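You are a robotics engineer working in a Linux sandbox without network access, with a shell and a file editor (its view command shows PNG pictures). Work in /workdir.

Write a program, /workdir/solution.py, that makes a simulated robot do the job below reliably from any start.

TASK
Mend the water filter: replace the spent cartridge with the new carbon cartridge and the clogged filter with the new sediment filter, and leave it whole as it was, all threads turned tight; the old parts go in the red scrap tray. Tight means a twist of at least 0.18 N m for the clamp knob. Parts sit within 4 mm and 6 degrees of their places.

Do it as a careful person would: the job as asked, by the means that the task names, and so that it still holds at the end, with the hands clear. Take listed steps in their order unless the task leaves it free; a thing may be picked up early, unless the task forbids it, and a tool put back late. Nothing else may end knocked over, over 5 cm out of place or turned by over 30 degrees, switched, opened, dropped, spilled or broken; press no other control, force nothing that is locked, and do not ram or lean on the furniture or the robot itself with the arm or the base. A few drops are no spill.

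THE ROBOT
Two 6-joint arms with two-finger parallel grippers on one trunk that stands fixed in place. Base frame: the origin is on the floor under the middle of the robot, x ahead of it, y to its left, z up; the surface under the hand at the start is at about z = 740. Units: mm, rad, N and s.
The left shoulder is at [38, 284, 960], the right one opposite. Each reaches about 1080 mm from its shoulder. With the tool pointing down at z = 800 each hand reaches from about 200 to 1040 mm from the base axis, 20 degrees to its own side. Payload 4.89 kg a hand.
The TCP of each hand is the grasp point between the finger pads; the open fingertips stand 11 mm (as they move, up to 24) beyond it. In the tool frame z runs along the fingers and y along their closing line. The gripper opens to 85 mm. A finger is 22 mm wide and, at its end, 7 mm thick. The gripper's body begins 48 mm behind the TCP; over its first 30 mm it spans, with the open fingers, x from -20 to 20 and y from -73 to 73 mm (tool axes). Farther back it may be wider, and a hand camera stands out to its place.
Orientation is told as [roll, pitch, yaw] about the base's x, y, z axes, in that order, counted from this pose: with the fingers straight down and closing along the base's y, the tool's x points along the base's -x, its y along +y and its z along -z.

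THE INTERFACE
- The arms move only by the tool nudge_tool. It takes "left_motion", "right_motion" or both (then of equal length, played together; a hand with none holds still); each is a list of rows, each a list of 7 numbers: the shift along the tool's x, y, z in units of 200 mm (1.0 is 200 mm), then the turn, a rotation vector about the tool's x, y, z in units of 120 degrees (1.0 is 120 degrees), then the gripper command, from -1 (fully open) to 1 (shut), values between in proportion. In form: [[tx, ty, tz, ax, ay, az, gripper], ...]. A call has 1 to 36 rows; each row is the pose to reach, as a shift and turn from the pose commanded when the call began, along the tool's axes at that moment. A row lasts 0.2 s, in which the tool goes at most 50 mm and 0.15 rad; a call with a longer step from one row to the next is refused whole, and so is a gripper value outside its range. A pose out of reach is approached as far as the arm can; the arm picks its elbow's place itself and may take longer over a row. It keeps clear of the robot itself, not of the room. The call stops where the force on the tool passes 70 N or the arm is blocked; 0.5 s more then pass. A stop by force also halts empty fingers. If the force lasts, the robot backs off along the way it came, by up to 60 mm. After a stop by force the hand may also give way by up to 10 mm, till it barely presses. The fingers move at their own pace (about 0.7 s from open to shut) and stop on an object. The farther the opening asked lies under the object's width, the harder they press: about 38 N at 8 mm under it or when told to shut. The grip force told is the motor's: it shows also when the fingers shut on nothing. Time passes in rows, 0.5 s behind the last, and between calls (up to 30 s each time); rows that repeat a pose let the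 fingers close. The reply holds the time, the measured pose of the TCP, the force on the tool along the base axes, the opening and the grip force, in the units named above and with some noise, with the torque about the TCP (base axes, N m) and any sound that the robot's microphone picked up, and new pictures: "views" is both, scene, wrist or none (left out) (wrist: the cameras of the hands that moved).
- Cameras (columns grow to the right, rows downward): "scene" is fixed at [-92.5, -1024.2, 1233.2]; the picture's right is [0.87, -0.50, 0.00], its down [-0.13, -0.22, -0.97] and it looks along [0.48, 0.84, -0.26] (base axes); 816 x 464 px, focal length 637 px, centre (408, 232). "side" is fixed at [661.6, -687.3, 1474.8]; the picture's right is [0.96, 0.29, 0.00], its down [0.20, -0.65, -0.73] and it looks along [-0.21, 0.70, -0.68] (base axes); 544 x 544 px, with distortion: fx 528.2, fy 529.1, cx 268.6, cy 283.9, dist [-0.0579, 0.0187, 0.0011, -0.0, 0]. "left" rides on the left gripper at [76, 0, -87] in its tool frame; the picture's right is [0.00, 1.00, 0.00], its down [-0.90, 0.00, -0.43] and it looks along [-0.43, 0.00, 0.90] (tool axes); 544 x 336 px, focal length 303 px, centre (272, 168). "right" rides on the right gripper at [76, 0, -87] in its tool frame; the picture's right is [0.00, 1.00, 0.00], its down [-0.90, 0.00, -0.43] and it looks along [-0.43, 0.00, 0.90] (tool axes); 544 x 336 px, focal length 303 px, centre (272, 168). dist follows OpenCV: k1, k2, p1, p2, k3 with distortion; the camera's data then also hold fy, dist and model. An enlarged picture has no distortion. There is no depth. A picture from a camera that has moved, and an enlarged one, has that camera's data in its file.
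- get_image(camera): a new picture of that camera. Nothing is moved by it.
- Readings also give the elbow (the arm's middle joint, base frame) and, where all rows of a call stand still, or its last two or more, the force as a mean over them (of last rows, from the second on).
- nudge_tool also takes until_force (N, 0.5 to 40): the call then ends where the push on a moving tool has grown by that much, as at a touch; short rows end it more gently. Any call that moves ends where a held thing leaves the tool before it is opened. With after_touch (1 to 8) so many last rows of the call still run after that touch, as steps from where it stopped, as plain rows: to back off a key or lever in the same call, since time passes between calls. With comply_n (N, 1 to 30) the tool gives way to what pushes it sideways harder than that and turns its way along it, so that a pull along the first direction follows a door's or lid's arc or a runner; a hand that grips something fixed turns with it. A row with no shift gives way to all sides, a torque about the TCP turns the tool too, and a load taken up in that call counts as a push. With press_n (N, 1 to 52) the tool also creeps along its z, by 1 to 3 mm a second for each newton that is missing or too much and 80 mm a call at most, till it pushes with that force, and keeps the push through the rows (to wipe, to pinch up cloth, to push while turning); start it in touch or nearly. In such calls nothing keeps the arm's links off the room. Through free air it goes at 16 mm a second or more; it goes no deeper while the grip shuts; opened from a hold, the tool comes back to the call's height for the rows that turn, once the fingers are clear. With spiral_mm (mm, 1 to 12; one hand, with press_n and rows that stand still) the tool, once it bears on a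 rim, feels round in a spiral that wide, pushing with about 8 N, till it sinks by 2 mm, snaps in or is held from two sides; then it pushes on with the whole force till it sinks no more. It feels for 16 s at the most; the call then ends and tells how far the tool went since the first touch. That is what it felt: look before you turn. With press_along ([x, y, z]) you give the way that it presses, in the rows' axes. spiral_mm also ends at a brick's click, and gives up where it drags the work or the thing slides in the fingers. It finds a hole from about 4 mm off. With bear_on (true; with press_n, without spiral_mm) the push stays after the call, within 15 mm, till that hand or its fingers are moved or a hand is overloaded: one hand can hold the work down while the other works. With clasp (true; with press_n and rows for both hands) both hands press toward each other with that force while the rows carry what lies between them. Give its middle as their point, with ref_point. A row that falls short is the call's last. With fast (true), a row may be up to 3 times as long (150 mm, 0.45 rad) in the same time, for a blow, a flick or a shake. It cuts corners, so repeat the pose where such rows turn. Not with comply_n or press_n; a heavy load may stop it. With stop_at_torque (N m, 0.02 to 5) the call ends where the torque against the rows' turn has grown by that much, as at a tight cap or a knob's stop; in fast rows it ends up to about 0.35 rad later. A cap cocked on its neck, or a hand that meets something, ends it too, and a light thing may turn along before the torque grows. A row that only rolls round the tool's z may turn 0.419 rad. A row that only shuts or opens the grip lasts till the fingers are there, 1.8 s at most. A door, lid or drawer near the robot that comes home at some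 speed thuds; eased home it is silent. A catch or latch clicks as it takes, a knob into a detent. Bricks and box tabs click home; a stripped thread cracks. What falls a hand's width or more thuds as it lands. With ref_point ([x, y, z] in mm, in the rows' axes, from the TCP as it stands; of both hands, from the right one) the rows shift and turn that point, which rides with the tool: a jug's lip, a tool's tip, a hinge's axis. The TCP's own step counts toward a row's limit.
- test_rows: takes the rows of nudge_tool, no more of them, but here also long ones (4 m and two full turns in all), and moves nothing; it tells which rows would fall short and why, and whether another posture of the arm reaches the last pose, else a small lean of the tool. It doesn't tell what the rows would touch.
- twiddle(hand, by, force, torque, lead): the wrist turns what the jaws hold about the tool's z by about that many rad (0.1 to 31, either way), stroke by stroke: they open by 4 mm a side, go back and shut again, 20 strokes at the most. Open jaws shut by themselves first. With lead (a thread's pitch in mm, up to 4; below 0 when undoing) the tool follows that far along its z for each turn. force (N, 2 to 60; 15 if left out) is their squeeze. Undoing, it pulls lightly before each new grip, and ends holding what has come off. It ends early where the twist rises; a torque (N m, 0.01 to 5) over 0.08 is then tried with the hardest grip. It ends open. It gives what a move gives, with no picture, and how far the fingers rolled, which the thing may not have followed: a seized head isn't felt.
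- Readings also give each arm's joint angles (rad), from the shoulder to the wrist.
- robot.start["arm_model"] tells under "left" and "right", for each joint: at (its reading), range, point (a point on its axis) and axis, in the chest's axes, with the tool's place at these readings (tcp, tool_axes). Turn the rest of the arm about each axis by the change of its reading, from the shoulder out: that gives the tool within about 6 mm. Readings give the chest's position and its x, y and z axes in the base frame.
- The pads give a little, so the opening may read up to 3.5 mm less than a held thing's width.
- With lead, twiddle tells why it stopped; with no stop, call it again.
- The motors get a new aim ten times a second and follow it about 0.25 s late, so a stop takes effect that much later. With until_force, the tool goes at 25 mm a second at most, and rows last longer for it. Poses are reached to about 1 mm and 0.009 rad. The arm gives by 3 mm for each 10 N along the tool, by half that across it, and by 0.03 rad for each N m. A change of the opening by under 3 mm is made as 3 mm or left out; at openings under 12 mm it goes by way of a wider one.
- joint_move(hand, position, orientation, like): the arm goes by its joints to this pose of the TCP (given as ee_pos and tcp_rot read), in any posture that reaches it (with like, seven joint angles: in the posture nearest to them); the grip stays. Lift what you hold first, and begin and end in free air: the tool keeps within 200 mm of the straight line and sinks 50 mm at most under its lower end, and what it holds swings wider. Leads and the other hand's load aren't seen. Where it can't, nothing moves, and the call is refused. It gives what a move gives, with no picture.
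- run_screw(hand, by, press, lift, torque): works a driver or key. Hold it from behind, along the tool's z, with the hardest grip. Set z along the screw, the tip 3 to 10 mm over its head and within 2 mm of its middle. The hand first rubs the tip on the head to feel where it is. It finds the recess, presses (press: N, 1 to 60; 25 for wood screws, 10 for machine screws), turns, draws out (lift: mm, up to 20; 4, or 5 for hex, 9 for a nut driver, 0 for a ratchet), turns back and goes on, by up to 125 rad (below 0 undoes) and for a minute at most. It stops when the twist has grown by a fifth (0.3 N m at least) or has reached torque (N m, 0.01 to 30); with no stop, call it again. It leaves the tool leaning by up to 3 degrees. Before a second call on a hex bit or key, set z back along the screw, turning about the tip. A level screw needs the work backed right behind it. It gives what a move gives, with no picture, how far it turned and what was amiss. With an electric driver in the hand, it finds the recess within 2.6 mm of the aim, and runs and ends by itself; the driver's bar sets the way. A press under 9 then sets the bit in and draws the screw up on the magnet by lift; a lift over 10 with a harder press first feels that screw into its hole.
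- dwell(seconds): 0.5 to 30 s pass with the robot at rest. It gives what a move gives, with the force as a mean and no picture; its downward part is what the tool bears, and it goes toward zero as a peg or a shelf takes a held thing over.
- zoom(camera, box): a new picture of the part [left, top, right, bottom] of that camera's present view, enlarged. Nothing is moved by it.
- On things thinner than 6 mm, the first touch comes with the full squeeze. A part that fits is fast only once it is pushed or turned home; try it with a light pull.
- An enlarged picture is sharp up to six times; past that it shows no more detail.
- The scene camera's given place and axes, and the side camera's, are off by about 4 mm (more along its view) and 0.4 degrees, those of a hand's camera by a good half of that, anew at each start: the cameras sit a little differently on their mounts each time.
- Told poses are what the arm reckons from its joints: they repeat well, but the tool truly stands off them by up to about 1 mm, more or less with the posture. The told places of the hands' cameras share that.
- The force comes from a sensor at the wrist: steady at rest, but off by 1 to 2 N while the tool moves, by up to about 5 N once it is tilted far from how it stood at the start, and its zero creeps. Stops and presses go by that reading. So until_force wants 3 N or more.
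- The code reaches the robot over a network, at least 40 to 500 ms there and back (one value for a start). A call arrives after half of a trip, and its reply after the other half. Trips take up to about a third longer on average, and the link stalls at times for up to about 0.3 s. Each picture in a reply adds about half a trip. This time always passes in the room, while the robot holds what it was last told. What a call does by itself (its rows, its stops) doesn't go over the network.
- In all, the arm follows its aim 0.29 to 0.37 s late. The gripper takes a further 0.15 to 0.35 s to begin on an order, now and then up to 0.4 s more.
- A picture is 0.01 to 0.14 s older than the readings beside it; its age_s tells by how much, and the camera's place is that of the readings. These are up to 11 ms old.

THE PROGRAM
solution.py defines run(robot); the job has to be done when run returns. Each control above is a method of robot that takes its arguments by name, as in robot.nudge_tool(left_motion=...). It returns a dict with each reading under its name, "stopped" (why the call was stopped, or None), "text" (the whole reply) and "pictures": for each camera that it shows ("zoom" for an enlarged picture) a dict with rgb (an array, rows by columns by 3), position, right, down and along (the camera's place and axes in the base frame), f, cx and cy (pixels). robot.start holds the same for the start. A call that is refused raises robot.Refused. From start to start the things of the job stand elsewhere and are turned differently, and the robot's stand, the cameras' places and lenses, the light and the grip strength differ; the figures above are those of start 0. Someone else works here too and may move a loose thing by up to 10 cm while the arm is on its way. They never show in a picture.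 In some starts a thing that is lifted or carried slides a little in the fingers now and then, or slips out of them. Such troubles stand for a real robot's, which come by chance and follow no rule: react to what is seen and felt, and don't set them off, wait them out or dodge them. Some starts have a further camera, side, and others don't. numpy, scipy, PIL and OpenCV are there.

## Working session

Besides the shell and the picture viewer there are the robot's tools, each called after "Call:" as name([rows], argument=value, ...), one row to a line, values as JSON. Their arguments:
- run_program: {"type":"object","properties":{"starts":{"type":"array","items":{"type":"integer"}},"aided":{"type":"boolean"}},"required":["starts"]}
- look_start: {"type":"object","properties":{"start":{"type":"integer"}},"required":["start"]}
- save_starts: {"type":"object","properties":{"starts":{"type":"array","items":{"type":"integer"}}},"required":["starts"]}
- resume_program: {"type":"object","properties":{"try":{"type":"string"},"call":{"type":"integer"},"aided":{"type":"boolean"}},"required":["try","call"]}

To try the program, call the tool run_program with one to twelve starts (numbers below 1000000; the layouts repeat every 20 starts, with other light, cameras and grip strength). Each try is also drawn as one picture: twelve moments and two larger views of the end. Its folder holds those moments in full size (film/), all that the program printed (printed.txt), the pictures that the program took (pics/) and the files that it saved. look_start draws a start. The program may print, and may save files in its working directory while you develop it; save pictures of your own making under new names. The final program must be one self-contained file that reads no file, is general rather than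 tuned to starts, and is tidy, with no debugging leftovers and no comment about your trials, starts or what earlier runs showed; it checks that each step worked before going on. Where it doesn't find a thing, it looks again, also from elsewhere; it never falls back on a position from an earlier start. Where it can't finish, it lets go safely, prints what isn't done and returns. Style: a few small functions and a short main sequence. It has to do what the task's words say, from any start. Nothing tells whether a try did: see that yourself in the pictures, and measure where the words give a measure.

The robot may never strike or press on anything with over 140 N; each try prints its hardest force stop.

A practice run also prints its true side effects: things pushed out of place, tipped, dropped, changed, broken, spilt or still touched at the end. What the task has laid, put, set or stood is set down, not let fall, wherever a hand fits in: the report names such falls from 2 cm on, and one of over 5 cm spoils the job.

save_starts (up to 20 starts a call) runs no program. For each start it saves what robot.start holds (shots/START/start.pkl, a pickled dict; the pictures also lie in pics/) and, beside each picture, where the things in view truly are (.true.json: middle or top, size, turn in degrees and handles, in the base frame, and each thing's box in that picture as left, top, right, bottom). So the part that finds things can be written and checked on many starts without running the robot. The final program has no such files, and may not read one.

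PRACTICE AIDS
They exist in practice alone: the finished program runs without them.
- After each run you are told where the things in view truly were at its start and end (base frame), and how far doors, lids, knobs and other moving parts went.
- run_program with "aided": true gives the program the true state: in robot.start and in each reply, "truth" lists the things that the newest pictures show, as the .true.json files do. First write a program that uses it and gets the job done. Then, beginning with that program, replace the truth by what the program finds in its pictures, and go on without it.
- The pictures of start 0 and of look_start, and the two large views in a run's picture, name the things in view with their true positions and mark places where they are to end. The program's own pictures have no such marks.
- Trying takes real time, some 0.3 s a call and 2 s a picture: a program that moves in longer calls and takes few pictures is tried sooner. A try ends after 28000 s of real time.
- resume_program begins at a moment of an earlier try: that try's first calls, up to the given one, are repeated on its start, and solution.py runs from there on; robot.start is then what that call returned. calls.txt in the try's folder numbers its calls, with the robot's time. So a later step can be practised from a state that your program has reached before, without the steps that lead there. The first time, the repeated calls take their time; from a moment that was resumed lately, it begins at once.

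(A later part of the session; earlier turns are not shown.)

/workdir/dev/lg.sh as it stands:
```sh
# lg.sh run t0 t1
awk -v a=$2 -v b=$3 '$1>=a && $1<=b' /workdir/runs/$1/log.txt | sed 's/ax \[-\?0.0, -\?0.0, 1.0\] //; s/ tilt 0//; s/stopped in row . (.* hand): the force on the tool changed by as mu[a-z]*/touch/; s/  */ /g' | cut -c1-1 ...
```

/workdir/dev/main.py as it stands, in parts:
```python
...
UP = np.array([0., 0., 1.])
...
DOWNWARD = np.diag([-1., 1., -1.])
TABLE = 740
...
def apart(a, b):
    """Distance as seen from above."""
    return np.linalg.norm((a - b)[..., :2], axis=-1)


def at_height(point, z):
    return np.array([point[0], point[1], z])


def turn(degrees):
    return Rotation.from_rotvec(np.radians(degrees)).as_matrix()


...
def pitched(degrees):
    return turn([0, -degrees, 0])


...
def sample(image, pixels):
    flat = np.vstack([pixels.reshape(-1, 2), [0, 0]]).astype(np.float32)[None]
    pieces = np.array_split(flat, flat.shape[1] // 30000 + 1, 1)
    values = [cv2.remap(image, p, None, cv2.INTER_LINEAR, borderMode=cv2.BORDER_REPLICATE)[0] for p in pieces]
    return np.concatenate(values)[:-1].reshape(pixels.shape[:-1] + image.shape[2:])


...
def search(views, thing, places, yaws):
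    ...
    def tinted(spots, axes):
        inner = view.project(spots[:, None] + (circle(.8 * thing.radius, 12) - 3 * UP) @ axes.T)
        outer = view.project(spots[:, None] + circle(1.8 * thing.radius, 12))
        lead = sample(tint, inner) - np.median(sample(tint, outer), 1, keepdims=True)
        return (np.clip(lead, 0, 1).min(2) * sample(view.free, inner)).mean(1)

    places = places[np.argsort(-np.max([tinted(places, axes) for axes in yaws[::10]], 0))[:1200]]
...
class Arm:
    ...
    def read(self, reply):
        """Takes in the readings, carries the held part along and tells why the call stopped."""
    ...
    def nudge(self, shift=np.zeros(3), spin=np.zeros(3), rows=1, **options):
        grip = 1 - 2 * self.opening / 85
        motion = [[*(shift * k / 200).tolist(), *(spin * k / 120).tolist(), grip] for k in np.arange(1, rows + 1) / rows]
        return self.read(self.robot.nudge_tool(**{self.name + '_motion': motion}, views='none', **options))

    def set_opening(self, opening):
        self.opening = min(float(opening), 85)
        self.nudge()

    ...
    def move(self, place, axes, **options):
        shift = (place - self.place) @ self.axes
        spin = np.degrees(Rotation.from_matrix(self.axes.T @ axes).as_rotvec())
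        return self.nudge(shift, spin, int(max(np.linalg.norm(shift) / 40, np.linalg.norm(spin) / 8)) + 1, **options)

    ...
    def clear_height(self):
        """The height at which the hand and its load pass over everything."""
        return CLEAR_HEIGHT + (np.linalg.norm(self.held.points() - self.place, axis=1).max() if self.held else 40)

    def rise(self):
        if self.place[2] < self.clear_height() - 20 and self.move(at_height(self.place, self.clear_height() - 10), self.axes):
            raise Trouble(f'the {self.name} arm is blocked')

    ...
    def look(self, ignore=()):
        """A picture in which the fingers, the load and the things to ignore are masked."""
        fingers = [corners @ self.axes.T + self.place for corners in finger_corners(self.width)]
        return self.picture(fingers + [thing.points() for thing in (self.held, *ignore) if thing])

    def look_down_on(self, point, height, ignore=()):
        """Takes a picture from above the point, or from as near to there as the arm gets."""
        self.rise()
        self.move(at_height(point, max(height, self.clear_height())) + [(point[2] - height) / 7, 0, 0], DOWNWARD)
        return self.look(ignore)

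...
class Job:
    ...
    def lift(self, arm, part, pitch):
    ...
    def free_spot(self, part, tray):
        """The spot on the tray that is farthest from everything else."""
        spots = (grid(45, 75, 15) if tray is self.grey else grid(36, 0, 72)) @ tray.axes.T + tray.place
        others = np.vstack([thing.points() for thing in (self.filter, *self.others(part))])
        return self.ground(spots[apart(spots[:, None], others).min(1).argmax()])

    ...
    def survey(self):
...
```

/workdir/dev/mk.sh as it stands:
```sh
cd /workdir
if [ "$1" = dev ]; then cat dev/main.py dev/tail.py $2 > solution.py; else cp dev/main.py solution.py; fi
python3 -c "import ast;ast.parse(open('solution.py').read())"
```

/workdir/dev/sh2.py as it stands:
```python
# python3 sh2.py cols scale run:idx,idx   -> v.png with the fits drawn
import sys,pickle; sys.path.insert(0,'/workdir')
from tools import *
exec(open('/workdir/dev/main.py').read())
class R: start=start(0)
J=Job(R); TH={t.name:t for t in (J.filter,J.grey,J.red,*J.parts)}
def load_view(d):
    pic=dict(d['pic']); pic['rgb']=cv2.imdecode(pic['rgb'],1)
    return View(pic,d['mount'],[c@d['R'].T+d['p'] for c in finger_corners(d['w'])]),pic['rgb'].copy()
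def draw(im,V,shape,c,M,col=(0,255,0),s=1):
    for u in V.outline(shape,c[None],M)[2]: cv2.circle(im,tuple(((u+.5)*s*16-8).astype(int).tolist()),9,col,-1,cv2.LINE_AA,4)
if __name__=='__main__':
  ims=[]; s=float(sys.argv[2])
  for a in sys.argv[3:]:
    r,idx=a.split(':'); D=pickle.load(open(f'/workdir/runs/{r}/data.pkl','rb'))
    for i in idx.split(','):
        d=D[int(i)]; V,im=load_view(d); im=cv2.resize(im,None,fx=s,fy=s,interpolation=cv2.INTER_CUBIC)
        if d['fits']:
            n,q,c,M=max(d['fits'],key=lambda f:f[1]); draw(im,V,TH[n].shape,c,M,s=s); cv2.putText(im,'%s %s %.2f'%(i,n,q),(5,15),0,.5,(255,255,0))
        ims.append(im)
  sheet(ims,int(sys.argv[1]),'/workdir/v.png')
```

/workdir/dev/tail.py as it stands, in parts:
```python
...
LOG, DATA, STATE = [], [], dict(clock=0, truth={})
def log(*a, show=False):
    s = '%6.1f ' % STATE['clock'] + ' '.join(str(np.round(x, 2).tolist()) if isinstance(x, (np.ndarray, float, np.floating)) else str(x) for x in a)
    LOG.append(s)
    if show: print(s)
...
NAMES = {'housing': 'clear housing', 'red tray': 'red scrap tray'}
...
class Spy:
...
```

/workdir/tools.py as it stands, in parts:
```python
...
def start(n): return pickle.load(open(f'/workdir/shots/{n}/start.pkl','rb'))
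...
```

```bash
cd /workdir; sh dev/lg.sh 019_start1 0 200 | head -30; echo; sh dev/lg.sh 019_start2 100 900 | grep -v "q -\?0.[01]" | cut -c1-140 | head -150
```

```text
 3.3 #0 water filter q 0.56 [620.23, -16.71, 782.0] err [-0.3, -0.1, 0.0]
 10.8 #1 water filter q 0.7 [620.28, -17.24, 782.0] err [-0.3, -0.6, 0.0]
 10.8 found water filter [620.28, -17.24, 782.0] [0.0, 0.0, 1.0] err [-0.3, -0.6, 0.0]
 26.8 #7 housing q 0.57 [620.4, -15.03, 898.0] err [-0.6, 1.0, 0.0]
 26.8 mount right [2.64, -0.79, 4.0, -0.05, 0.05, 0.11] err [-0.5, 1.4, 0.0]
 30.9 #8 red tray q 0.7 [572.72, -284.22, 770.0] err [0.7, 3.8, 0.0]
 33.9 #9 red tray q 0.74 [571.96, -288.88, 770.0] err [-0.0, -0.9, 0.0]
 33.9 found red tray [571.96, -288.88, 770.0] [0.0, 0.0, 1.0] err [-0.0, -0.9, 0.0]
 40.4 #10 water filter q 0.2 [623.99, -16.64, 782.0] err [3.4, -0.0, 0.0]
 47.6 #11 water filter q 0.21 [620.66, -12.6, 782.0] err [0.1, 4.0, 0.0]
 54.9 #12 water filter q 0.23 [623.66, -16.57, 782.0] err [3.1, 0.1, 0.0]
 63.3 #13 water filter q 0.18 [568.3, 211.82, 782.0] err [-52.3, 228.4, 0.0]
 71.4 #14 water filter q 0.15 [592.33, 215.62, 782.0] err [-28.2, 232.2, 0.0]
 79.0 #15 water filter q 0.1 [617.72, -16.8, 782.0] err [-2.9, -0.2, 0.0]
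 87.4 #16 water filter q 0.22 [587.73, 204.22, 782.0] err [-32.8, 220.8, 0.0]
 95.9 #17 water filter q 0.28 [623.23, -12.56, 782.0] err [2.7, 4.1, 0.0]
 103.1 #18 water filter q 0.21 [623.85, -16.58, 782.0] err [3.3, 0.0, 0.0]
 107.9 #19 water filter q 0.17 [556.16, 213.16, 782.0] err [-64.4, 229.8, 0.0]
 115.9 #20 water filter q 0.14 [552.91, 236.07, 782.0] err [-67.7, 252.7, 0.0]
 115.9 TROUBLE the water filter was not found
 115.9 Traceback (most recent call last):

 108.5 DROP sediment filter [435.03, 294.6, 0.0]
 116.0 #28 sediment filter q 0.5 [552.11, 367.4, 786.0] err [5.1, -0.6, -2.0] tilt 90
 116.0 #28 sediment filter q 0.71 [571.61, 366.72, 767.0] ax [1.0, -0.02, 0.0] err [3.6, -0.8, 0.0] tilt 90
 121.4 #30 sediment filter q 0.26 [549.54, 364.81, 786.0] err [2.5, -3.2, -2.0] tilt 90
 121.4 #30 sediment filter q 0.69 [569.2, 369.17, 767.0] ax [1.0, 0.05, 0.0] err [1.2, 0.2, 0.0] tilt 90
 121.4 found sediment filter [569.2, 369.17, 767.0] [1.0, 0.05, 0.0] err [1.2, 0.2, 0.0] tilt 90
 121.4 pose [557.22, 368.62, 770.9] heading 2.64 room 23.97
 126.4 #31 sediment filter q 0.49 [568.61, 367.95, 767.0] ax [1.0, 0.01, 0.0] err [0.6, -0.2, 0.0] tilt 90
 126.4 pose [556.61, 367.88, 770.9] heading 0.34 room 22.87
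 137.4 took sediment filter [556.2, 368.1, 771.7] w 45.1 F [-1.3, 2.6, 0.3]
 143.4 pose [306.1, 206.01, 767.95] heading 45.0 room 58.68
 146.8 #32 sediment filter q 0.58 [314.0, 214.12, 861.45] ax [0.71, 0.71, 0.01] err [-0.8, -0.7, 1.2] tilt 90
 146.8 #32 slide sediment filter top over tcp -2.55 z 861.45 err [0.6, -0.0, 1.2] tilt 90
 153.3 stop left touch [306.7, 205.9, 766.0] [-0.1, 0.6, 0.1]
 162.3 #33 sediment filter q 0.38 [296.41, 204.49, 782.0] err [-0.6, 2.5, -2.0] tilt 90
 162.3 #33 sediment filter q 0.64 [314.74, 216.48, 763.0] ax [0.7, 0.71, 0.0] err [3.0, -0.4, 0.0] tilt 90
 167.6 #35 sediment filter q 0.26 [298.43, 202.41, 782.0] err [1.4, 0.4, -2.0] tilt 90
 167.6 #35 sediment filter q 0.71 [314.15, 215.88, 763.0] ax [0.72, 0.7, 0.0] err [2.1, -0.8, 0.0] tilt 90
 167.6 found sediment filter [314.15, 215.88, 763.0] [0.72, 0.7, 0.0] err [2.1, -0.8, 0.0] tilt 90
 167.6 pose [308.75, 210.63, 766.75] heading 44.2 room 52.92
 173.7 #36 sediment filter q 0.6 [313.22, 217.19, 763.0] ax [0.73, 0.68, 0.0] err [0.9, 0.8, 0.0] tilt 90
 173.7 pose [307.73, 212.04, 766.75] heading 43.19 room 54.08
 183.6 took sediment filter [308.0, 211.9, 766.9] w 45.4 F [-1.0, 0.8, 1.1]
 189.7 #37 grey tray q 0.71 [633.4, 289.83, 754.0] err [4.4, -0.2, 0.0]
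 189.7 pose [707.56, 333.82, 778.58] heading -42.0 room 22.03
 194.0 #38 sediment filter q 0.58 [709.39, 331.76, 879.92] err [-0.7, 0.8, -0.1] tilt 180
 194.0 #38 slide sediment filter top over tcp 6.42 z 879.92 err [-0.0, -0.4, -0.1] tilt 180
 200.4 stop left touch [708.4, 334.0, 780.1] [0.9, 0.0, 1.1]
 209.9 #39 sediment filter q 0.72 [713.82, 330.06, 786.0] err [2.8, -0.9, 0.0] tilt 180
 209.9 #39 sediment filter q 0.48 [795.65, -78.71, 763.0] ax [0.89, 0.46, 0.0] err [66.0, -419.4, -2.0] tilt 180
 215.3 #41 sediment filter q 0.79 [712.86, 331.62, 786.0] err [1.9, 0.6, 0.0] tilt 180
 215.3 #41 sediment filter q 0.32 [729.75, 343.62, 767.0] ax [0.84, 0.54, 0.0] err [1.0, 1.3, 2.0] tilt 180
 215.3 found sediment filter [712.86, 331.62, 786.0] [0.0, 0.0, 1.0] err [1.9, 0.6, 0.0] tilt 180
 215.3 RECOVERED sediment filter err [1.9, 0.6, 0.0] tilt 180
 215.3 pose [547.57, 250.79, 795.0] heading -17.77 room 28.89
 220.8 #42 carbon cartridge q 0.71 [545.85, 250.11, 819.0] err [-1.1, 1.1, 0.5]
 220.8 pose [545.85, 250.11, 795.0] heading -16.67 room 28.85
 226.6 #43 carbon cartridge q 0.75 [546.19, 250.14, 819.0] err [-0.8, 1.1, 0.5]
 228.3 took carbon cartridge [545.8, 250.0, 795.3] w 44.5 F [0.8, -0.1, -0.1]
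 239.1 DROP carbon cartridge [426.17, 364.29, 0.0]
 245.9 #44 carbon cartridge q 0.34 [455.5, 56.51, 843.0] err [45.5, -304.5, 42.5] tilt 90
 245.9 #44 carbon cartridge q 0.68 [448.68, 359.85, 763.0] ax [1.0, -0.03, 0.0] err [1.2, 0.1, 0.0] tilt 90
 245.9 #44 carbon cartridge q 0.35 [447.73, 78.29, 861.0] err [37.7, -282.7, 60.5] tilt 90
 251.6 #46 carbon cartridge q 0.69 [448.26, 359.64, 763.0] ax [1.0, -0.03, 0.0] err [0.8, -0.1, 0.0] tilt 90
 251.6 #46 carbon cartridge q 0.21 [447.9, 76.45, 845.0] err [37.9, -284.5, 44.5] tilt 90
 251.6 found carbon cartridge [448.26, 359.64, 763.0] [1.0, -0.03, 0.0] err [0.8, -0.1, 0.0] tilt 90
 251.6 pose [424.27, 360.44, 766.9] heading -1.92 room 70.09
 257.4 #47 carbon cartridge q 0.69 [446.79, 360.6, 763.0] ax [1.0, -0.03, 0.0] err [-0.7, 0.7, 0.0] tilt 90
 257.4 pose [422.8, 361.29, 766.9] heading -1.64 room 71.45
 266.4 took carbon cartridge [423.1, 361.4, 766.7] w 45.4 F [-0.4, 1.1, 0.7]
 272.1 pose [309.74, 209.76, 766.85] heading 45.0 room 57.82
 275.7 #48 carbon cartridge q 0.82 [325.85, 227.37, 858.81] ax [0.7, 0.71, 0.0] err [-0.5, -0.3, 0.7] tilt 90
 275.7 #48 slide carbon cartridge top over tcp -3.49 z 858.81 err [-0.4, -0.2, 0.7] tilt 90
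 282.1 stop left touch [310.5, 209.8, 766.8] [-0.1, 0.3, 0.3]
 291.1 #49 carbon cartridge q 0.3 [284.07, 195.96, 815.0] err [-13.9, -7.0, 14.5] tilt 90
 291.1 #49 carbon cartridge q 0.75 [327.61, 228.84, 763.0] ax [0.71, 0.71, 0.0] err [3.0, -0.6, 0.0] tilt 90
 291.1 #49 carbon cartridge q 0.25 [446.89, 77.91, 853.0] err [148.9, -125.1, 52.5] tilt 90
 296.4 #51 carbon cartridge q 0.69 [325.94, 229.26, 763.0] ax [0.7, 0.71, 0.0] err [1.5, -0.4, 0.0] tilt 90
 296.4 #51 carbon cartridge q 0.35 [445.96, 77.6, 853.0] err [148.0, -125.4, 52.5] tilt 90
 296.4 found carbon cartridge [325.94, 229.26, 763.0] [0.7, 0.71, 0.0] err [1.5, -0.4, 0.0] tilt 90
 296.4 pose [312.19, 215.39, 766.75] heading 45.25 room 55.72
 302.9 #52 carbon cartridge q 0.76 [325.96, 230.58, 763.0] ax [0.71, 0.71, 0.0] err [1.4, 1.1, 0.0] tilt 90
 302.9 pose [312.15, 216.78, 766.75] heading 44.99 room 56.76
 313.2 took carbon cartridge [312.4, 217.0, 767.4] w 44.8 F [-1.0, 1.0, 1.5]
 319.6 #53 grey tray q 0.53 [633.84, 290.04, 754.0] err [4.8, 0.0, 0.0]
 319.6 pose [553.28, 264.86, 800.01] heading -12.0 room 40.91
 323.3 #54 carbon cartridge q 0.71 [555.88, 263.69, 912.39] ax [0.01, 0.01, 1.0] err [-1.3, 0.4, -0.1] tilt 1
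 323.3 #54 slide carbon cartridge top over tcp 17.69 z 912.39 err [-0.8, 0.2, -0.1] tilt 1
 329.6 stop left touch [554.1, 265.1, 801.6] [1.2, -0.4, 0.8]
 338.4 #55 carbon cartridge q 0.67 [560.22, 263.98, 819.0] err [1.2, -0.0, 0.5]
 338.4 #55 carbon cartridge q 0.51 [880.75, 132.39, 763.0] ax [0.24, 0.97, 0.0] err [312.8, -168.0, -18.0]
 338.4 #55 carbon cartridge q 0.27 [448.04, 77.8, 861.0] err [-111.0, -186.2, 42.5]
 343.8 #57 carbon cartridge q 0.74 [559.2, 264.27, 819.0] err [0.2, 0.3, 0.5]
 343.8 #57 carbon cartridge q 0.29 [576.11, 263.86, 767.0] ax [1.0, -0.05, 0.0] err [-20.3, 1.7, -14.0]
 343.8 found carbon cartridge [559.2, 264.27, 819.0] [0.0, 0.0, 1.0] err [0.2, 0.3, 0.5]
 343.8 RECOVERED carbon cartridge err [0.2, 0.3, 0.5]
 343.8 pose [447.56, 77.44, 925.0] heading -0.0 room 37.97
 348.3 #58 clamp knob q 0.64 [447.77, 77.75, 921.0] err [0.8, 0.7, 0.5]
 348.3 pose [447.77, 77.75, 925.0] heading -33.84 room 52.35
 360.2 took clamp knob [447.2, 77.1, 925.4] w 30.7 F [-1.3, -1.4, 0.0]
 562.4 stop left it has come off its thread and is still held [447.2, 76.8, 939.1] [-0.2, 0.2, -0.3]
 574.4 DROP clamp knob [661.58, 243.61, 744.0]
 582.2 #59 clamp knob q 0.53 [607.58, 264.9, 767.0] err [-2.4, 2.9, -3.5] tilt 90
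 582.2 #59 clamp knob q 0.57 [836.21, -196.91, 755.5] ax [0.83, 0.55, 0.0] err [216.6, -465.3, -3.5] tilt 90
 582.2 #59 clamp knob q 0.33 [850.9, -227.77, 740.0] ax [-0.0, 0.0, -1.0] err [240.9, -489.8, -7.5] tilt 90
 595.2 #61 clamp knob q 0.37 [830.15, -167.42, 763.0] err [220.2, -429.4, -7.5] tilt 90
 595.2 #61 clamp knob q 0.39 [806.28, -167.04, 755.5] ax [-0.98, 0.21, 0.0] err [207.5, -431.4, -3.5] tilt 90
 595.2 #61 clamp knob q 0.32 [821.76, -169.63, 740.0] ax [-0.0, -0.0, -1.0] err [211.8, -431.6, -7.5] tilt 90
 611.2 #62 clamp knob q 0.75 [879.48, 76.18, 763.0] err [269.5, -185.8, -7.5] tilt 90
 611.2 #62 clamp knob q 0.53 [872.9, 81.63, 755.5] ax [-0.69, 0.72, 0.0] err [270.9, -188.7, -3.5] tilt 90
 611.2 #62 clamp knob q 0.45 [883.95, 75.8, 740.0] ax [-0.0, -0.0, -1.0] err [274.0, -186.2, -7.5] tilt 90
 640.5 #65 clamp knob q 0.71 [878.54, 103.94, 763.0] err [268.5, -158.1, -7.5] tilt 90
 640.5 #65 clamp knob q 0.55 [874.12, 98.9, 755.5] ax [-0.69, -0.73, 0.0] err [272.0, -154.7, -3.5] tilt 90
 640.5 #65 clamp knob q 0.44 [844.54, -180.85, 740.0] ax [-0.0, -0.0, -1.0] err [234.5, -442.9, -7.5] tilt 90
 654.2 #67 clamp knob q 0.21 [880.14, 93.46, 763.0] err [270.1, -168.5, -7.5] tilt 90
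 669.5 #68 clamp knob q 0.73 [609.99, 261.62, 767.0] err [-0.0, -0.4, -3.5] tilt 90
 669.5 #68 clamp knob q 0.54 [547.08, 380.61, 759.5] ax [-0.01, -1.0, 0.0] err [-62.8, 130.1, 0.5] tilt 90
 669.5 #68 clamp knob q 0.52 [614.96, 260.21, 744.0] ax [-0.0, -0.0, -1.0] err [5.0, -1.8, -3.5] tilt 90
 682.6 #70 clamp knob q 0.49 [608.29, 264.1, 767.0] err [-1.7, 2.1, -3.5] tilt 90
 682.6 #70 clamp knob q 0.54 [601.99, 270.43, 759.5] ax [-0.66, 0.75, 0.0] err [-0.4, -0.2, 0.5] tilt 90
 682.6 found clamp knob [601.99, 270.43, 759.5] [-0.66, 0.75, 0.0] err [-0.4, -0.2, 0.5] tilt 90
 682.6 pose [607.29, 264.43, 770.13] heading -48.53 room -12.99
 698.8 #71 clamp knob q 0.2 [602.05, 271.26, 759.5] ax [-0.67, 0.74, 0.0] err [-0.2, 0.7, 0.5] tilt 90
 698.8 pose [607.29, 264.43, 770.13] heading -48.53 room -12.99
 700.5 stop left touch [607.2, 263.9, 839.0] [0.0, 0.1, 1.0]
 700.5 TROUBLE something is in the way of the fingers at the clamp knob
 711.5 #72 clamp knob q 0.71 [610.72, 263.24, 767.0] err [0.7, 1.2, -3.5] tilt 90
 711.5 #72 clamp knob q 0.56 [843.44, 156.51, 755.5] ax [0.3, 0.95, 0.0] err [230.0, -116.5, -3.5] tilt 90
 711.5 #72 clamp knob q 0.45 [747.01, 363.07, 744.0] ax [-0.0, -0.0, -1.0] err [137.0, 101.1, -3.5] tilt 90
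 724.1 #74 clamp knob q 0.47 [608.37, 265.01, 767.0] err [-1.6, 3.0, -3.5] tilt 90
 724.1 #74 clamp knob q 0.51 [603.12, 270.81, 759.5] ax [-0.63, 0.78, 0.0] err [0.4, -0.1, 0.5] tilt 90
 724.1 found clamp knob [603.12, 270.81, 759.5] [-0.63, 0.78, 0.0] err [0.4, -0.1, 0.5] tilt 90
 724.1 pose [608.17, 264.6, 770.13] heading -50.89 room -14.57
 740.5 #75 clamp knob q 0.26 [601.73, 271.09, 759.5] ax [-0.69, 0.72, 0.0] err [-0.3, 0.8, 0.5] tilt 90
 740.5 pose [607.24, 265.3, 770.13] heading -46.4 room -12.21
 743.2 stop left touch [607.4, 265.0, 838.8] [0.4, -0.1, 0.0]
 743.2 TROUBLE something is in the way of the fingers at the clamp knob
 754.0 #76 clamp knob q 0.6 [608.03, 264.65, 767.0] err [-2.0, 2.7, -3.5] tilt 90
 754.0 #76 clamp knob q 0.6 [856.23, -224.03, 755.5] ax [-0.8, -0.6, 0.0] err [255.5, -479.2, -3.5] tilt 90
 754.0 #76 clamp knob q 0.44 [746.57, 362.94, 744.0] ax [-0.0, -0.0, -1.0] err [136.6, 100.9, -3.5] tilt 90
 767.2 #78 clamp knob q 0.29 [858.64, -244.11, 755.5] ax [-0.98, 0.21, 0.0] err [259.9, -508.5, -3.5] tilt 90
 782.8 #79 clamp knob q 0.72 [879.15, 76.12, 763.0] err [269.2, -185.9, -7.5] tilt 90
 782.8 #79 clamp knob q 0.59 [823.2, 147.88, 755.5] ax [-0.08, -1.0, 0.0] err [214.2, -102.7, -3.5] tilt 90
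 782.8 #79 clamp knob q 0.42 [883.18, 75.98, 740.0] ax [-0.0, -0.0, -1.0] err [273.2, -186.0, -7.5] tilt 90
 812.8 #82 clamp knob q 0.7 [878.38, 104.02, 763.0] err [268.4, -158.0, -7.5] tilt 90
 812.8 #82 clamp knob q 0.54 [874.46, 98.92, 755.5] ax [-0.69, -0.73, 0.0] err [272.4, -154.7, -3.5] tilt 90
 812.8 #82 clamp knob q 0.39 [883.16, 104.44, 740.0] ax [-0.0, -0.0, -1.0] err [273.2, -157.6, -7.5] tilt 90
 826.8 #84 clamp knob q 0.25 [881.76, 93.23, 763.0] err [271.8, -168.8, -7.5] tilt 90
 842.7 #85 clamp knob q 0.85 [611.68, 261.33, 767.0] err [1.7, -0.7, -3.5] tilt 90
 842.7 #85 clamp knob q 0.52 [548.66, 380.56, 759.5] ax [-0.03, -1.0, 0.0] err [-61.0, 130.1, 0.5] tilt 90
 842.7 #85 clamp knob q 0.53 [614.47, 260.38, 744.0] ax [-0.0, -0.0, -1.0] err [4.5, -1.6, -3.5] tilt 90
 855.6 #87 clamp knob q 0.44 [609.26, 263.47, 767.0] err [-0.7, 1.5, -3.5] tilt 90
 855.6 #87 clamp knob q 0.52 [602.09, 270.28, 759.5] ax [-0.66, 0.75, 0.0] err [-0.3, -0.3, 0.5] tilt 90
 855.6 found clamp knob [602.09, 270.28, 759.5] [-0.66, 0.75, 0.0] err [-0.3, -0.3, 0.5] tilt 90
 855.6 pose [607.38, 264.28, 770.13] heading -48.6 room -12.86
 871.9 #88 clamp knob q 0.21 [602.65, 271.4, 759.5] ax [-0.64, 0.77, 0.0] err [0.0, 0.6, 0.5] tilt 90
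 871.9 pose [607.38, 264.28, 770.13] heading -48.6 room -12.86
 873.6 stop left touch [607.9, 264.1, 838.9] [-0.4, 0.5, 1.2]
 873.6 TROUBLE something is in the way of the fingers at the clamp knob
 873.6 pose [447.45, 77.4, 878.0] heading -14.69 room 25.4
 878.3 #89 housing q 0.76 [447.54, 77.54, 898.0] err [0.5, 0.5, 0.0]
 878.3 pose [447.54, 77.54, 878.0] heading -12.52 room 23.29
 889.4 took housing [448.0, 76.6, 878.4] w 57.3 F [-0.2, -0.3, 0.0]
```

```bash
cd /workdir; sh dev/lg.sh 019_start2 889 1110 | grep -v "q -\?0.[0]" | cut -c1-140 | head -40; grep -h "water filter q" runs/017_start2[278]/log.txt | awk '$1<70' | cut -c1-80; cd dev; sed -i 's/draw(im,V,TH\[n\].shape,c,M,s=s)/draw(im,V,TH[n].edges(M),c,M,s=s)/' sh2.py; python3 sh2.py 2 1.2 019_start2:90,91,92,70
```

```text
 889.4 took housing [448.0, 76.6, 878.4] w 57.3 F [-0.2, -0.3, 0.0]
 906.6 DROP housing [446.81, 295.16, 0.0]
 912.1 #90 housing q 0.12 [444.34, 151.62, 868.0] err [-16.7, -121.4, 27.0] tilt 82
 912.1 #90 housing q 0.31 [455.54, 264.27, 769.0] ax [-0.12, -0.99, 0.0] err [2.3, 54.8, -8.0] tilt 82
 912.1 #90 housing q 0.22 [440.57, 75.98, 768.0] ax [-0.0, -0.0, -1.0] err [-20.4, -197.0, 55.0] tilt 82
 912.1 #90 housing q 0.12 [447.84, 76.58, 898.0] err [-13.2, -196.4, 57.0] tilt 82
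 924.1 #92 housing q 0.17 [425.21, 264.82, 769.0] ax [0.1, 1.0, 0.0] err [-41.9, -71.9, -8.0] tilt 82
 937.2 #93 housing q 0.34 [532.09, 267.47, 773.0] ax [0.99, -0.1, 0.0] err [7.4, 1.0, -4.0] tilt 82
 937.2 #93 housing q 0.15 [440.16, 80.46, 768.0] ax [-0.0, 0.0, -1.0] err [-20.8, -192.5, 55.0] tilt 82
 937.2 #93 housing q 0.28 [447.59, 77.18, 914.0] err [-13.4, -195.8, 73.0] tilt 82
 949.1 #95 housing q 0.16 [533.22, 267.38, 773.0] ax [0.99, -0.1, 0.0] err [8.6, 1.1, -4.0] tilt 82
 962.8 #96 housing q 0.11 [744.29, -148.66, 868.0] err [283.3, -421.7, 27.0] tilt 82
 962.8 #96 housing q 0.37 [843.92, -172.53, 769.0] ax [0.75, 0.67, 0.0] err [335.2, -488.1, -8.0] tilt 82
 962.8 #96 housing q 0.21 [853.28, -184.96, 740.0] ax [-0.0, -0.0, -1.0] err [392.3, -458.0, 27.0] tilt 82
 962.8 #96 housing q 0.24 [447.93, 78.51, 914.0] err [-13.1, -194.5, 73.0] tilt 82
 974.5 #98 housing q 0.17 [831.76, -170.1, 769.0] ax [0.95, -0.3, 0.0] err [309.7, -423.8, -8.0] tilt 82
 974.5 #98 housing q 0.18 [836.97, -167.11, 740.0] ax [-0.0, -0.0, -1.0] err [376.0, -440.1, 27.0] tilt 82
 988.3 #99 housing q 0.39 [444.28, 135.64, 868.0] err [-16.7, -137.4, 27.0] tilt 82
 988.3 #99 housing q 0.28 [532.1, 257.15, 773.0] ax [0.98, -0.2, 0.0] err [8.4, -3.2, -4.0] tilt 82
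 988.3 #99 housing q 0.21 [440.48, 80.0, 768.0] ax [-0.0, -0.0, -1.0] err [-20.5, -193.0, 55.0] tilt 82
1012.1 #102 housing q 0.21 [435.18, 48.29, 797.0] ax [-0.32, -0.95, 0.0] err [-5.5, -164.0, 20.0] tilt 82
1012.1 #102 housing q 0.22 [441.01, 72.12, 768.0] ax [-0.0, -0.0, -1.0] err [-20.0, -200.9, 55.0] tilt 82
1012.1 #102 housing q 0.18 [446.36, 78.05, 906.0] err [-14.6, -195.0, 65.0] tilt 82
1021.3 #103 housing q 0.12 [391.97, 215.8, 868.0] err [-69.0, -57.2, 27.0] tilt 82
1021.3 #103 housing q 0.29 [441.11, 108.78, 797.0] ax [-0.2, 0.98, 0.0] err [-6.9, -226.9, 20.0] tilt 82
1021.3 #103 housing q 0.2 [444.45, 83.51, 768.0] ax [-0.0, 0.0, -1.0] err [-16.6, -189.5, 55.0] tilt 82
1021.3 #103 housing q 0.21 [446.33, 77.42, 906.0] err [-14.7, -195.6, 65.0] tilt 82
1033.0 #105 housing q 0.11 [419.34, 78.32, 797.0] ax [0.99, -0.11, 0.0] err [-105.3, -187.6, 20.0] tilt 82
1045.8 #106 housing q 0.58 [400.27, 135.71, 868.0] err [-60.7, -137.3, 27.0] tilt 82
1045.8 #106 housing q 0.31 [440.35, 272.04, 769.0] ax [0.11, 0.99, 0.0] err [-27.8, -64.6, -8.0] tilt 82
1045.8 #106 housing q 0.24 [440.96, 76.07, 768.0] ax [-0.0, -0.0, -1.0] err [-20.0, -196.9, 55.0] tilt 82
1071.0 #109 housing q 0.12 [764.42, 0.25, 868.0] err [303.4, -272.8, 27.0] tilt 82
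1071.0 #109 housing q 0.26 [824.78, -19.43, 769.0] ax [-0.8, 0.6, 0.0] err [415.1, -330.7, -8.0] tilt 82
1071.0 #109 housing q 0.29 [847.33, -36.31, 740.0] ax [-0.0, 0.0, -1.0] err [386.3, -309.3, 27.0] tilt 82
1083.7 #111 housing q 0.11 [820.53, -18.88, 769.0] ax [0.86, -0.51, 0.0] err [304.5, -259.3, -8.0] tilt 82
1096.4 #112 housing q 0.1 [776.28, -131.22, 868.0] err [315.3, -404.2, 27.0] tilt 82
1096.4 #112 housing q 0.24 [816.47, -180.43, 769.0] ax [-0.98, -0.22, 0.0] err [418.0, -439.6, -8.0] tilt 82
1096.4 #112 housing q 0.11 [841.06, -183.21, 740.0] ax [-0.0, -0.0, -1.0] err [380.1, -456.2, 27.0] tilt 82
1107.0 #113 housing q 0.23 [819.84, -56.18, 769.0] ax [-0.6, 0.8, 0.0] err [397.2, -380.4, -8.0] tilt 82
1107.0 #113 housing q 0.2 [845.32, -59.6, 740.0] ax [-0.0, -0.0, -1.0] err [384.3, -332.6, 27.0] tilt 82
   3.0   #0 water filter q 0.43 [444.31, 75.81, 782.0] ax [0.0, 0.0, 1.0] err [-
   9.1   #1 water filter q 0.59 [445.05, 77.94, 782.0] ax [0.0, 0.0, 1.0] err [-
  38.6   #10 water filter q 0.55 [445.34, 79.47, 782.0] ax [0.0, 0.0, 1.0] err [
  43.5   #11 water filter q 0.33 [446.46, 79.17, 782.0] ax [0.0, 0.0, 1.0] err [
   3.6   #0 water filter q 0.67 [660.19, 0.07, 782.0] ax [0.0, 0.0, 1.0] err [-3
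   8.9   #1 water filter q 0.58 [660.91, 1.96, 782.0] ax [0.0, 0.0, 1.0] err [-2
  37.3   #10 water filter q 0.58 [660.32, 2.31, 782.0] ax [0.0, 0.0, 1.0] err [-
  41.5   #11 water filter q 0.44 [662.92, 2.02, 782.0] ax [0.0, 0.0, 1.0] err [-
   3.0   #0 water filter q 0.45 [460.84, 35.46, 782.0] ax [0.0, 0.0, 1.0] err [4
   8.1   #1 water filter q 0.65 [462.32, 34.11, 782.0] ax [0.0, 0.0, 1.0] err [6
  35.1   #10 water filter q 0.6 [458.89, 32.74, 782.0] ax [0.0, 0.0, 1.0] err [2
  39.3   #11 water filter q 0.4 [457.3, 32.85, 782.0] ax [0.0, 0.0, 1.0] err [1.
```

View /workdir/v.png

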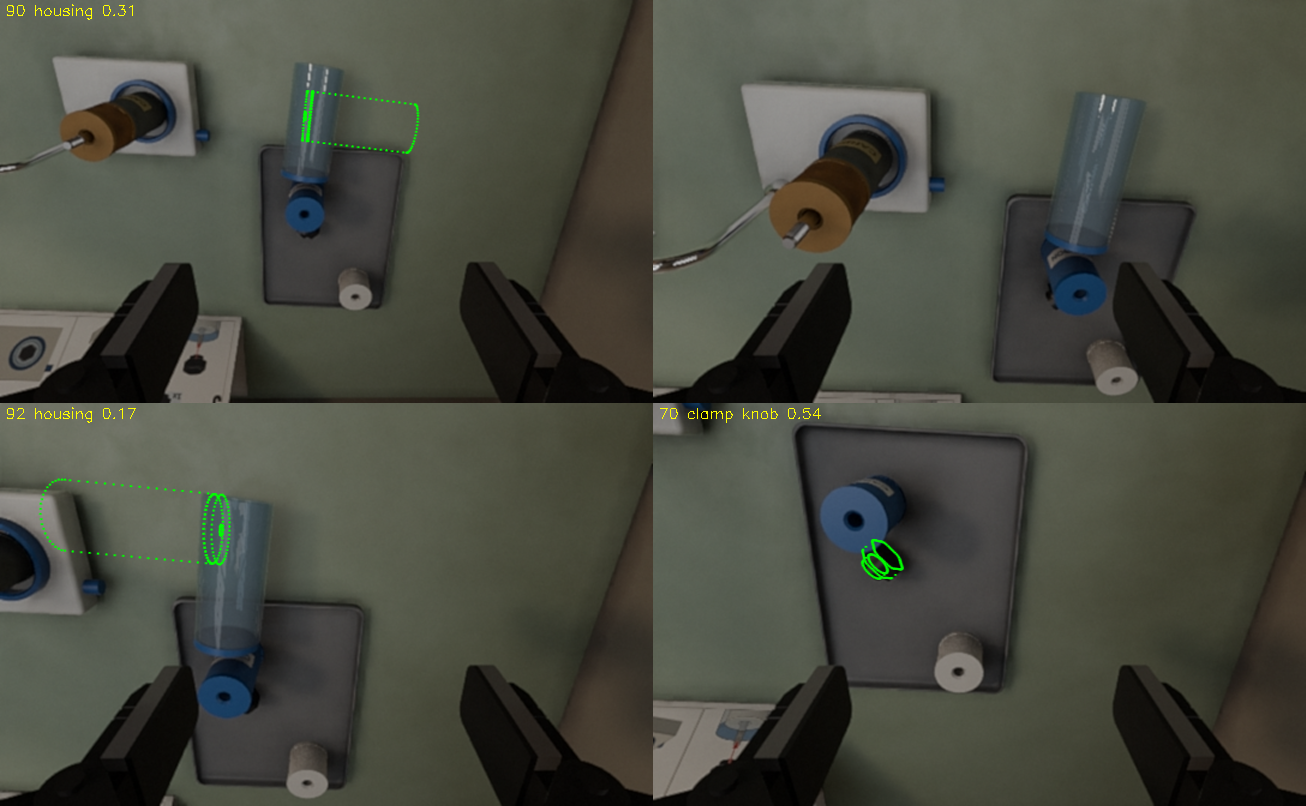

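```bash
cd /workdir; python3 - <<'E'
s=open('dev/main.py').read()
a="""        return (np.clip(lead, 0, 1).min(2) * sample(view.free, inner)).mean(1)
"""
b="""        free = sample(view.free, inner)
        return (np.clip(lead, 0, 1).min(2) * free).sum(1) / np.maximum(free.sum(1), 6)
"""
assert a in s; open('dev/main.py','w').write(s.replace(a,b))
E
cat > dev/x3.py <<'E'

def run(robot):
    """pictures of fallen parts"""
    job = Job(Spy(robot)); a = job.left
    rng = np.random.default_rng(int(abs(robot.start['left_ee_pos'][0]) * 10 + abs(robot.start['right_ee_pos'][1]) * 1000))
    def tag(part, kind):
        DATA[-1].update(tag=(part.name, kind), known={p.name: (p.place, p.axes) for p in (job.filter, job.grey, job.red, *job.parts)})
    try:
        job.survey()
        for part in (job.sediment, job.carbon, job.knob, job.housing):
            job.lift(a, part, part.tilt)
            spot = np.array([rng.uniform(380, 480), rng.uniform(200, 400), 0]) if rng.random() < .5 else job.free_spot(part, job.grey)
            tilt = rng.uniform(20, 75)
            ax = turn(UP * rng.uniform(-60, 40)) @ pitched(a.pitch - tilt) @ DOWNWARD
            a.rise(); a.move(at_height(spot, a.clear_height()), ax); a.move(at_height(spot, (880 if part is not job.housing else 960) + rng.uniform(0, 60)), ax)
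            a.held = None; a.set_opening(85); a.nudge(rows=8)
            a.look_down_on(part.place, TABLE + 380); tag(part, 'far')
            t = STATE['truth'].get(NAMES.get(part.name, part.name))
            if not t: log('lost', part.name, show=True); continue
            c = np.array(t['centre'], float); log('DROP', part.name, c, t['tilt'], show=True)
            a.look_down_on(c + [0, rng.uniform(-100, 100), 0], TABLE + 380); tag(part, 'far2')
            for y in (-90, 90):
                a.look_down_on(c + [0, y, 0], TABLE + 250); tag(part, 'near')
            a.move(at_height(c, 900) + [-70, 0, 0], pitched(15) @ DOWNWARD) if part is job.knob and apart(c, job.filter.place) > 230 else None
            a.look(); tag(part, 'low')
            part.place = c + UP * 20
    except Exception: log(traceback.format_exc()[-500:], show=True)
    finally:
        open('log.txt', 'w').write('\n'.join(LOG)); pickle.dump(DATA, open('data.pkl', 'wb'))
E
sh dev/mk.sh dev dev/x3.py
```

```text
(no output)
```

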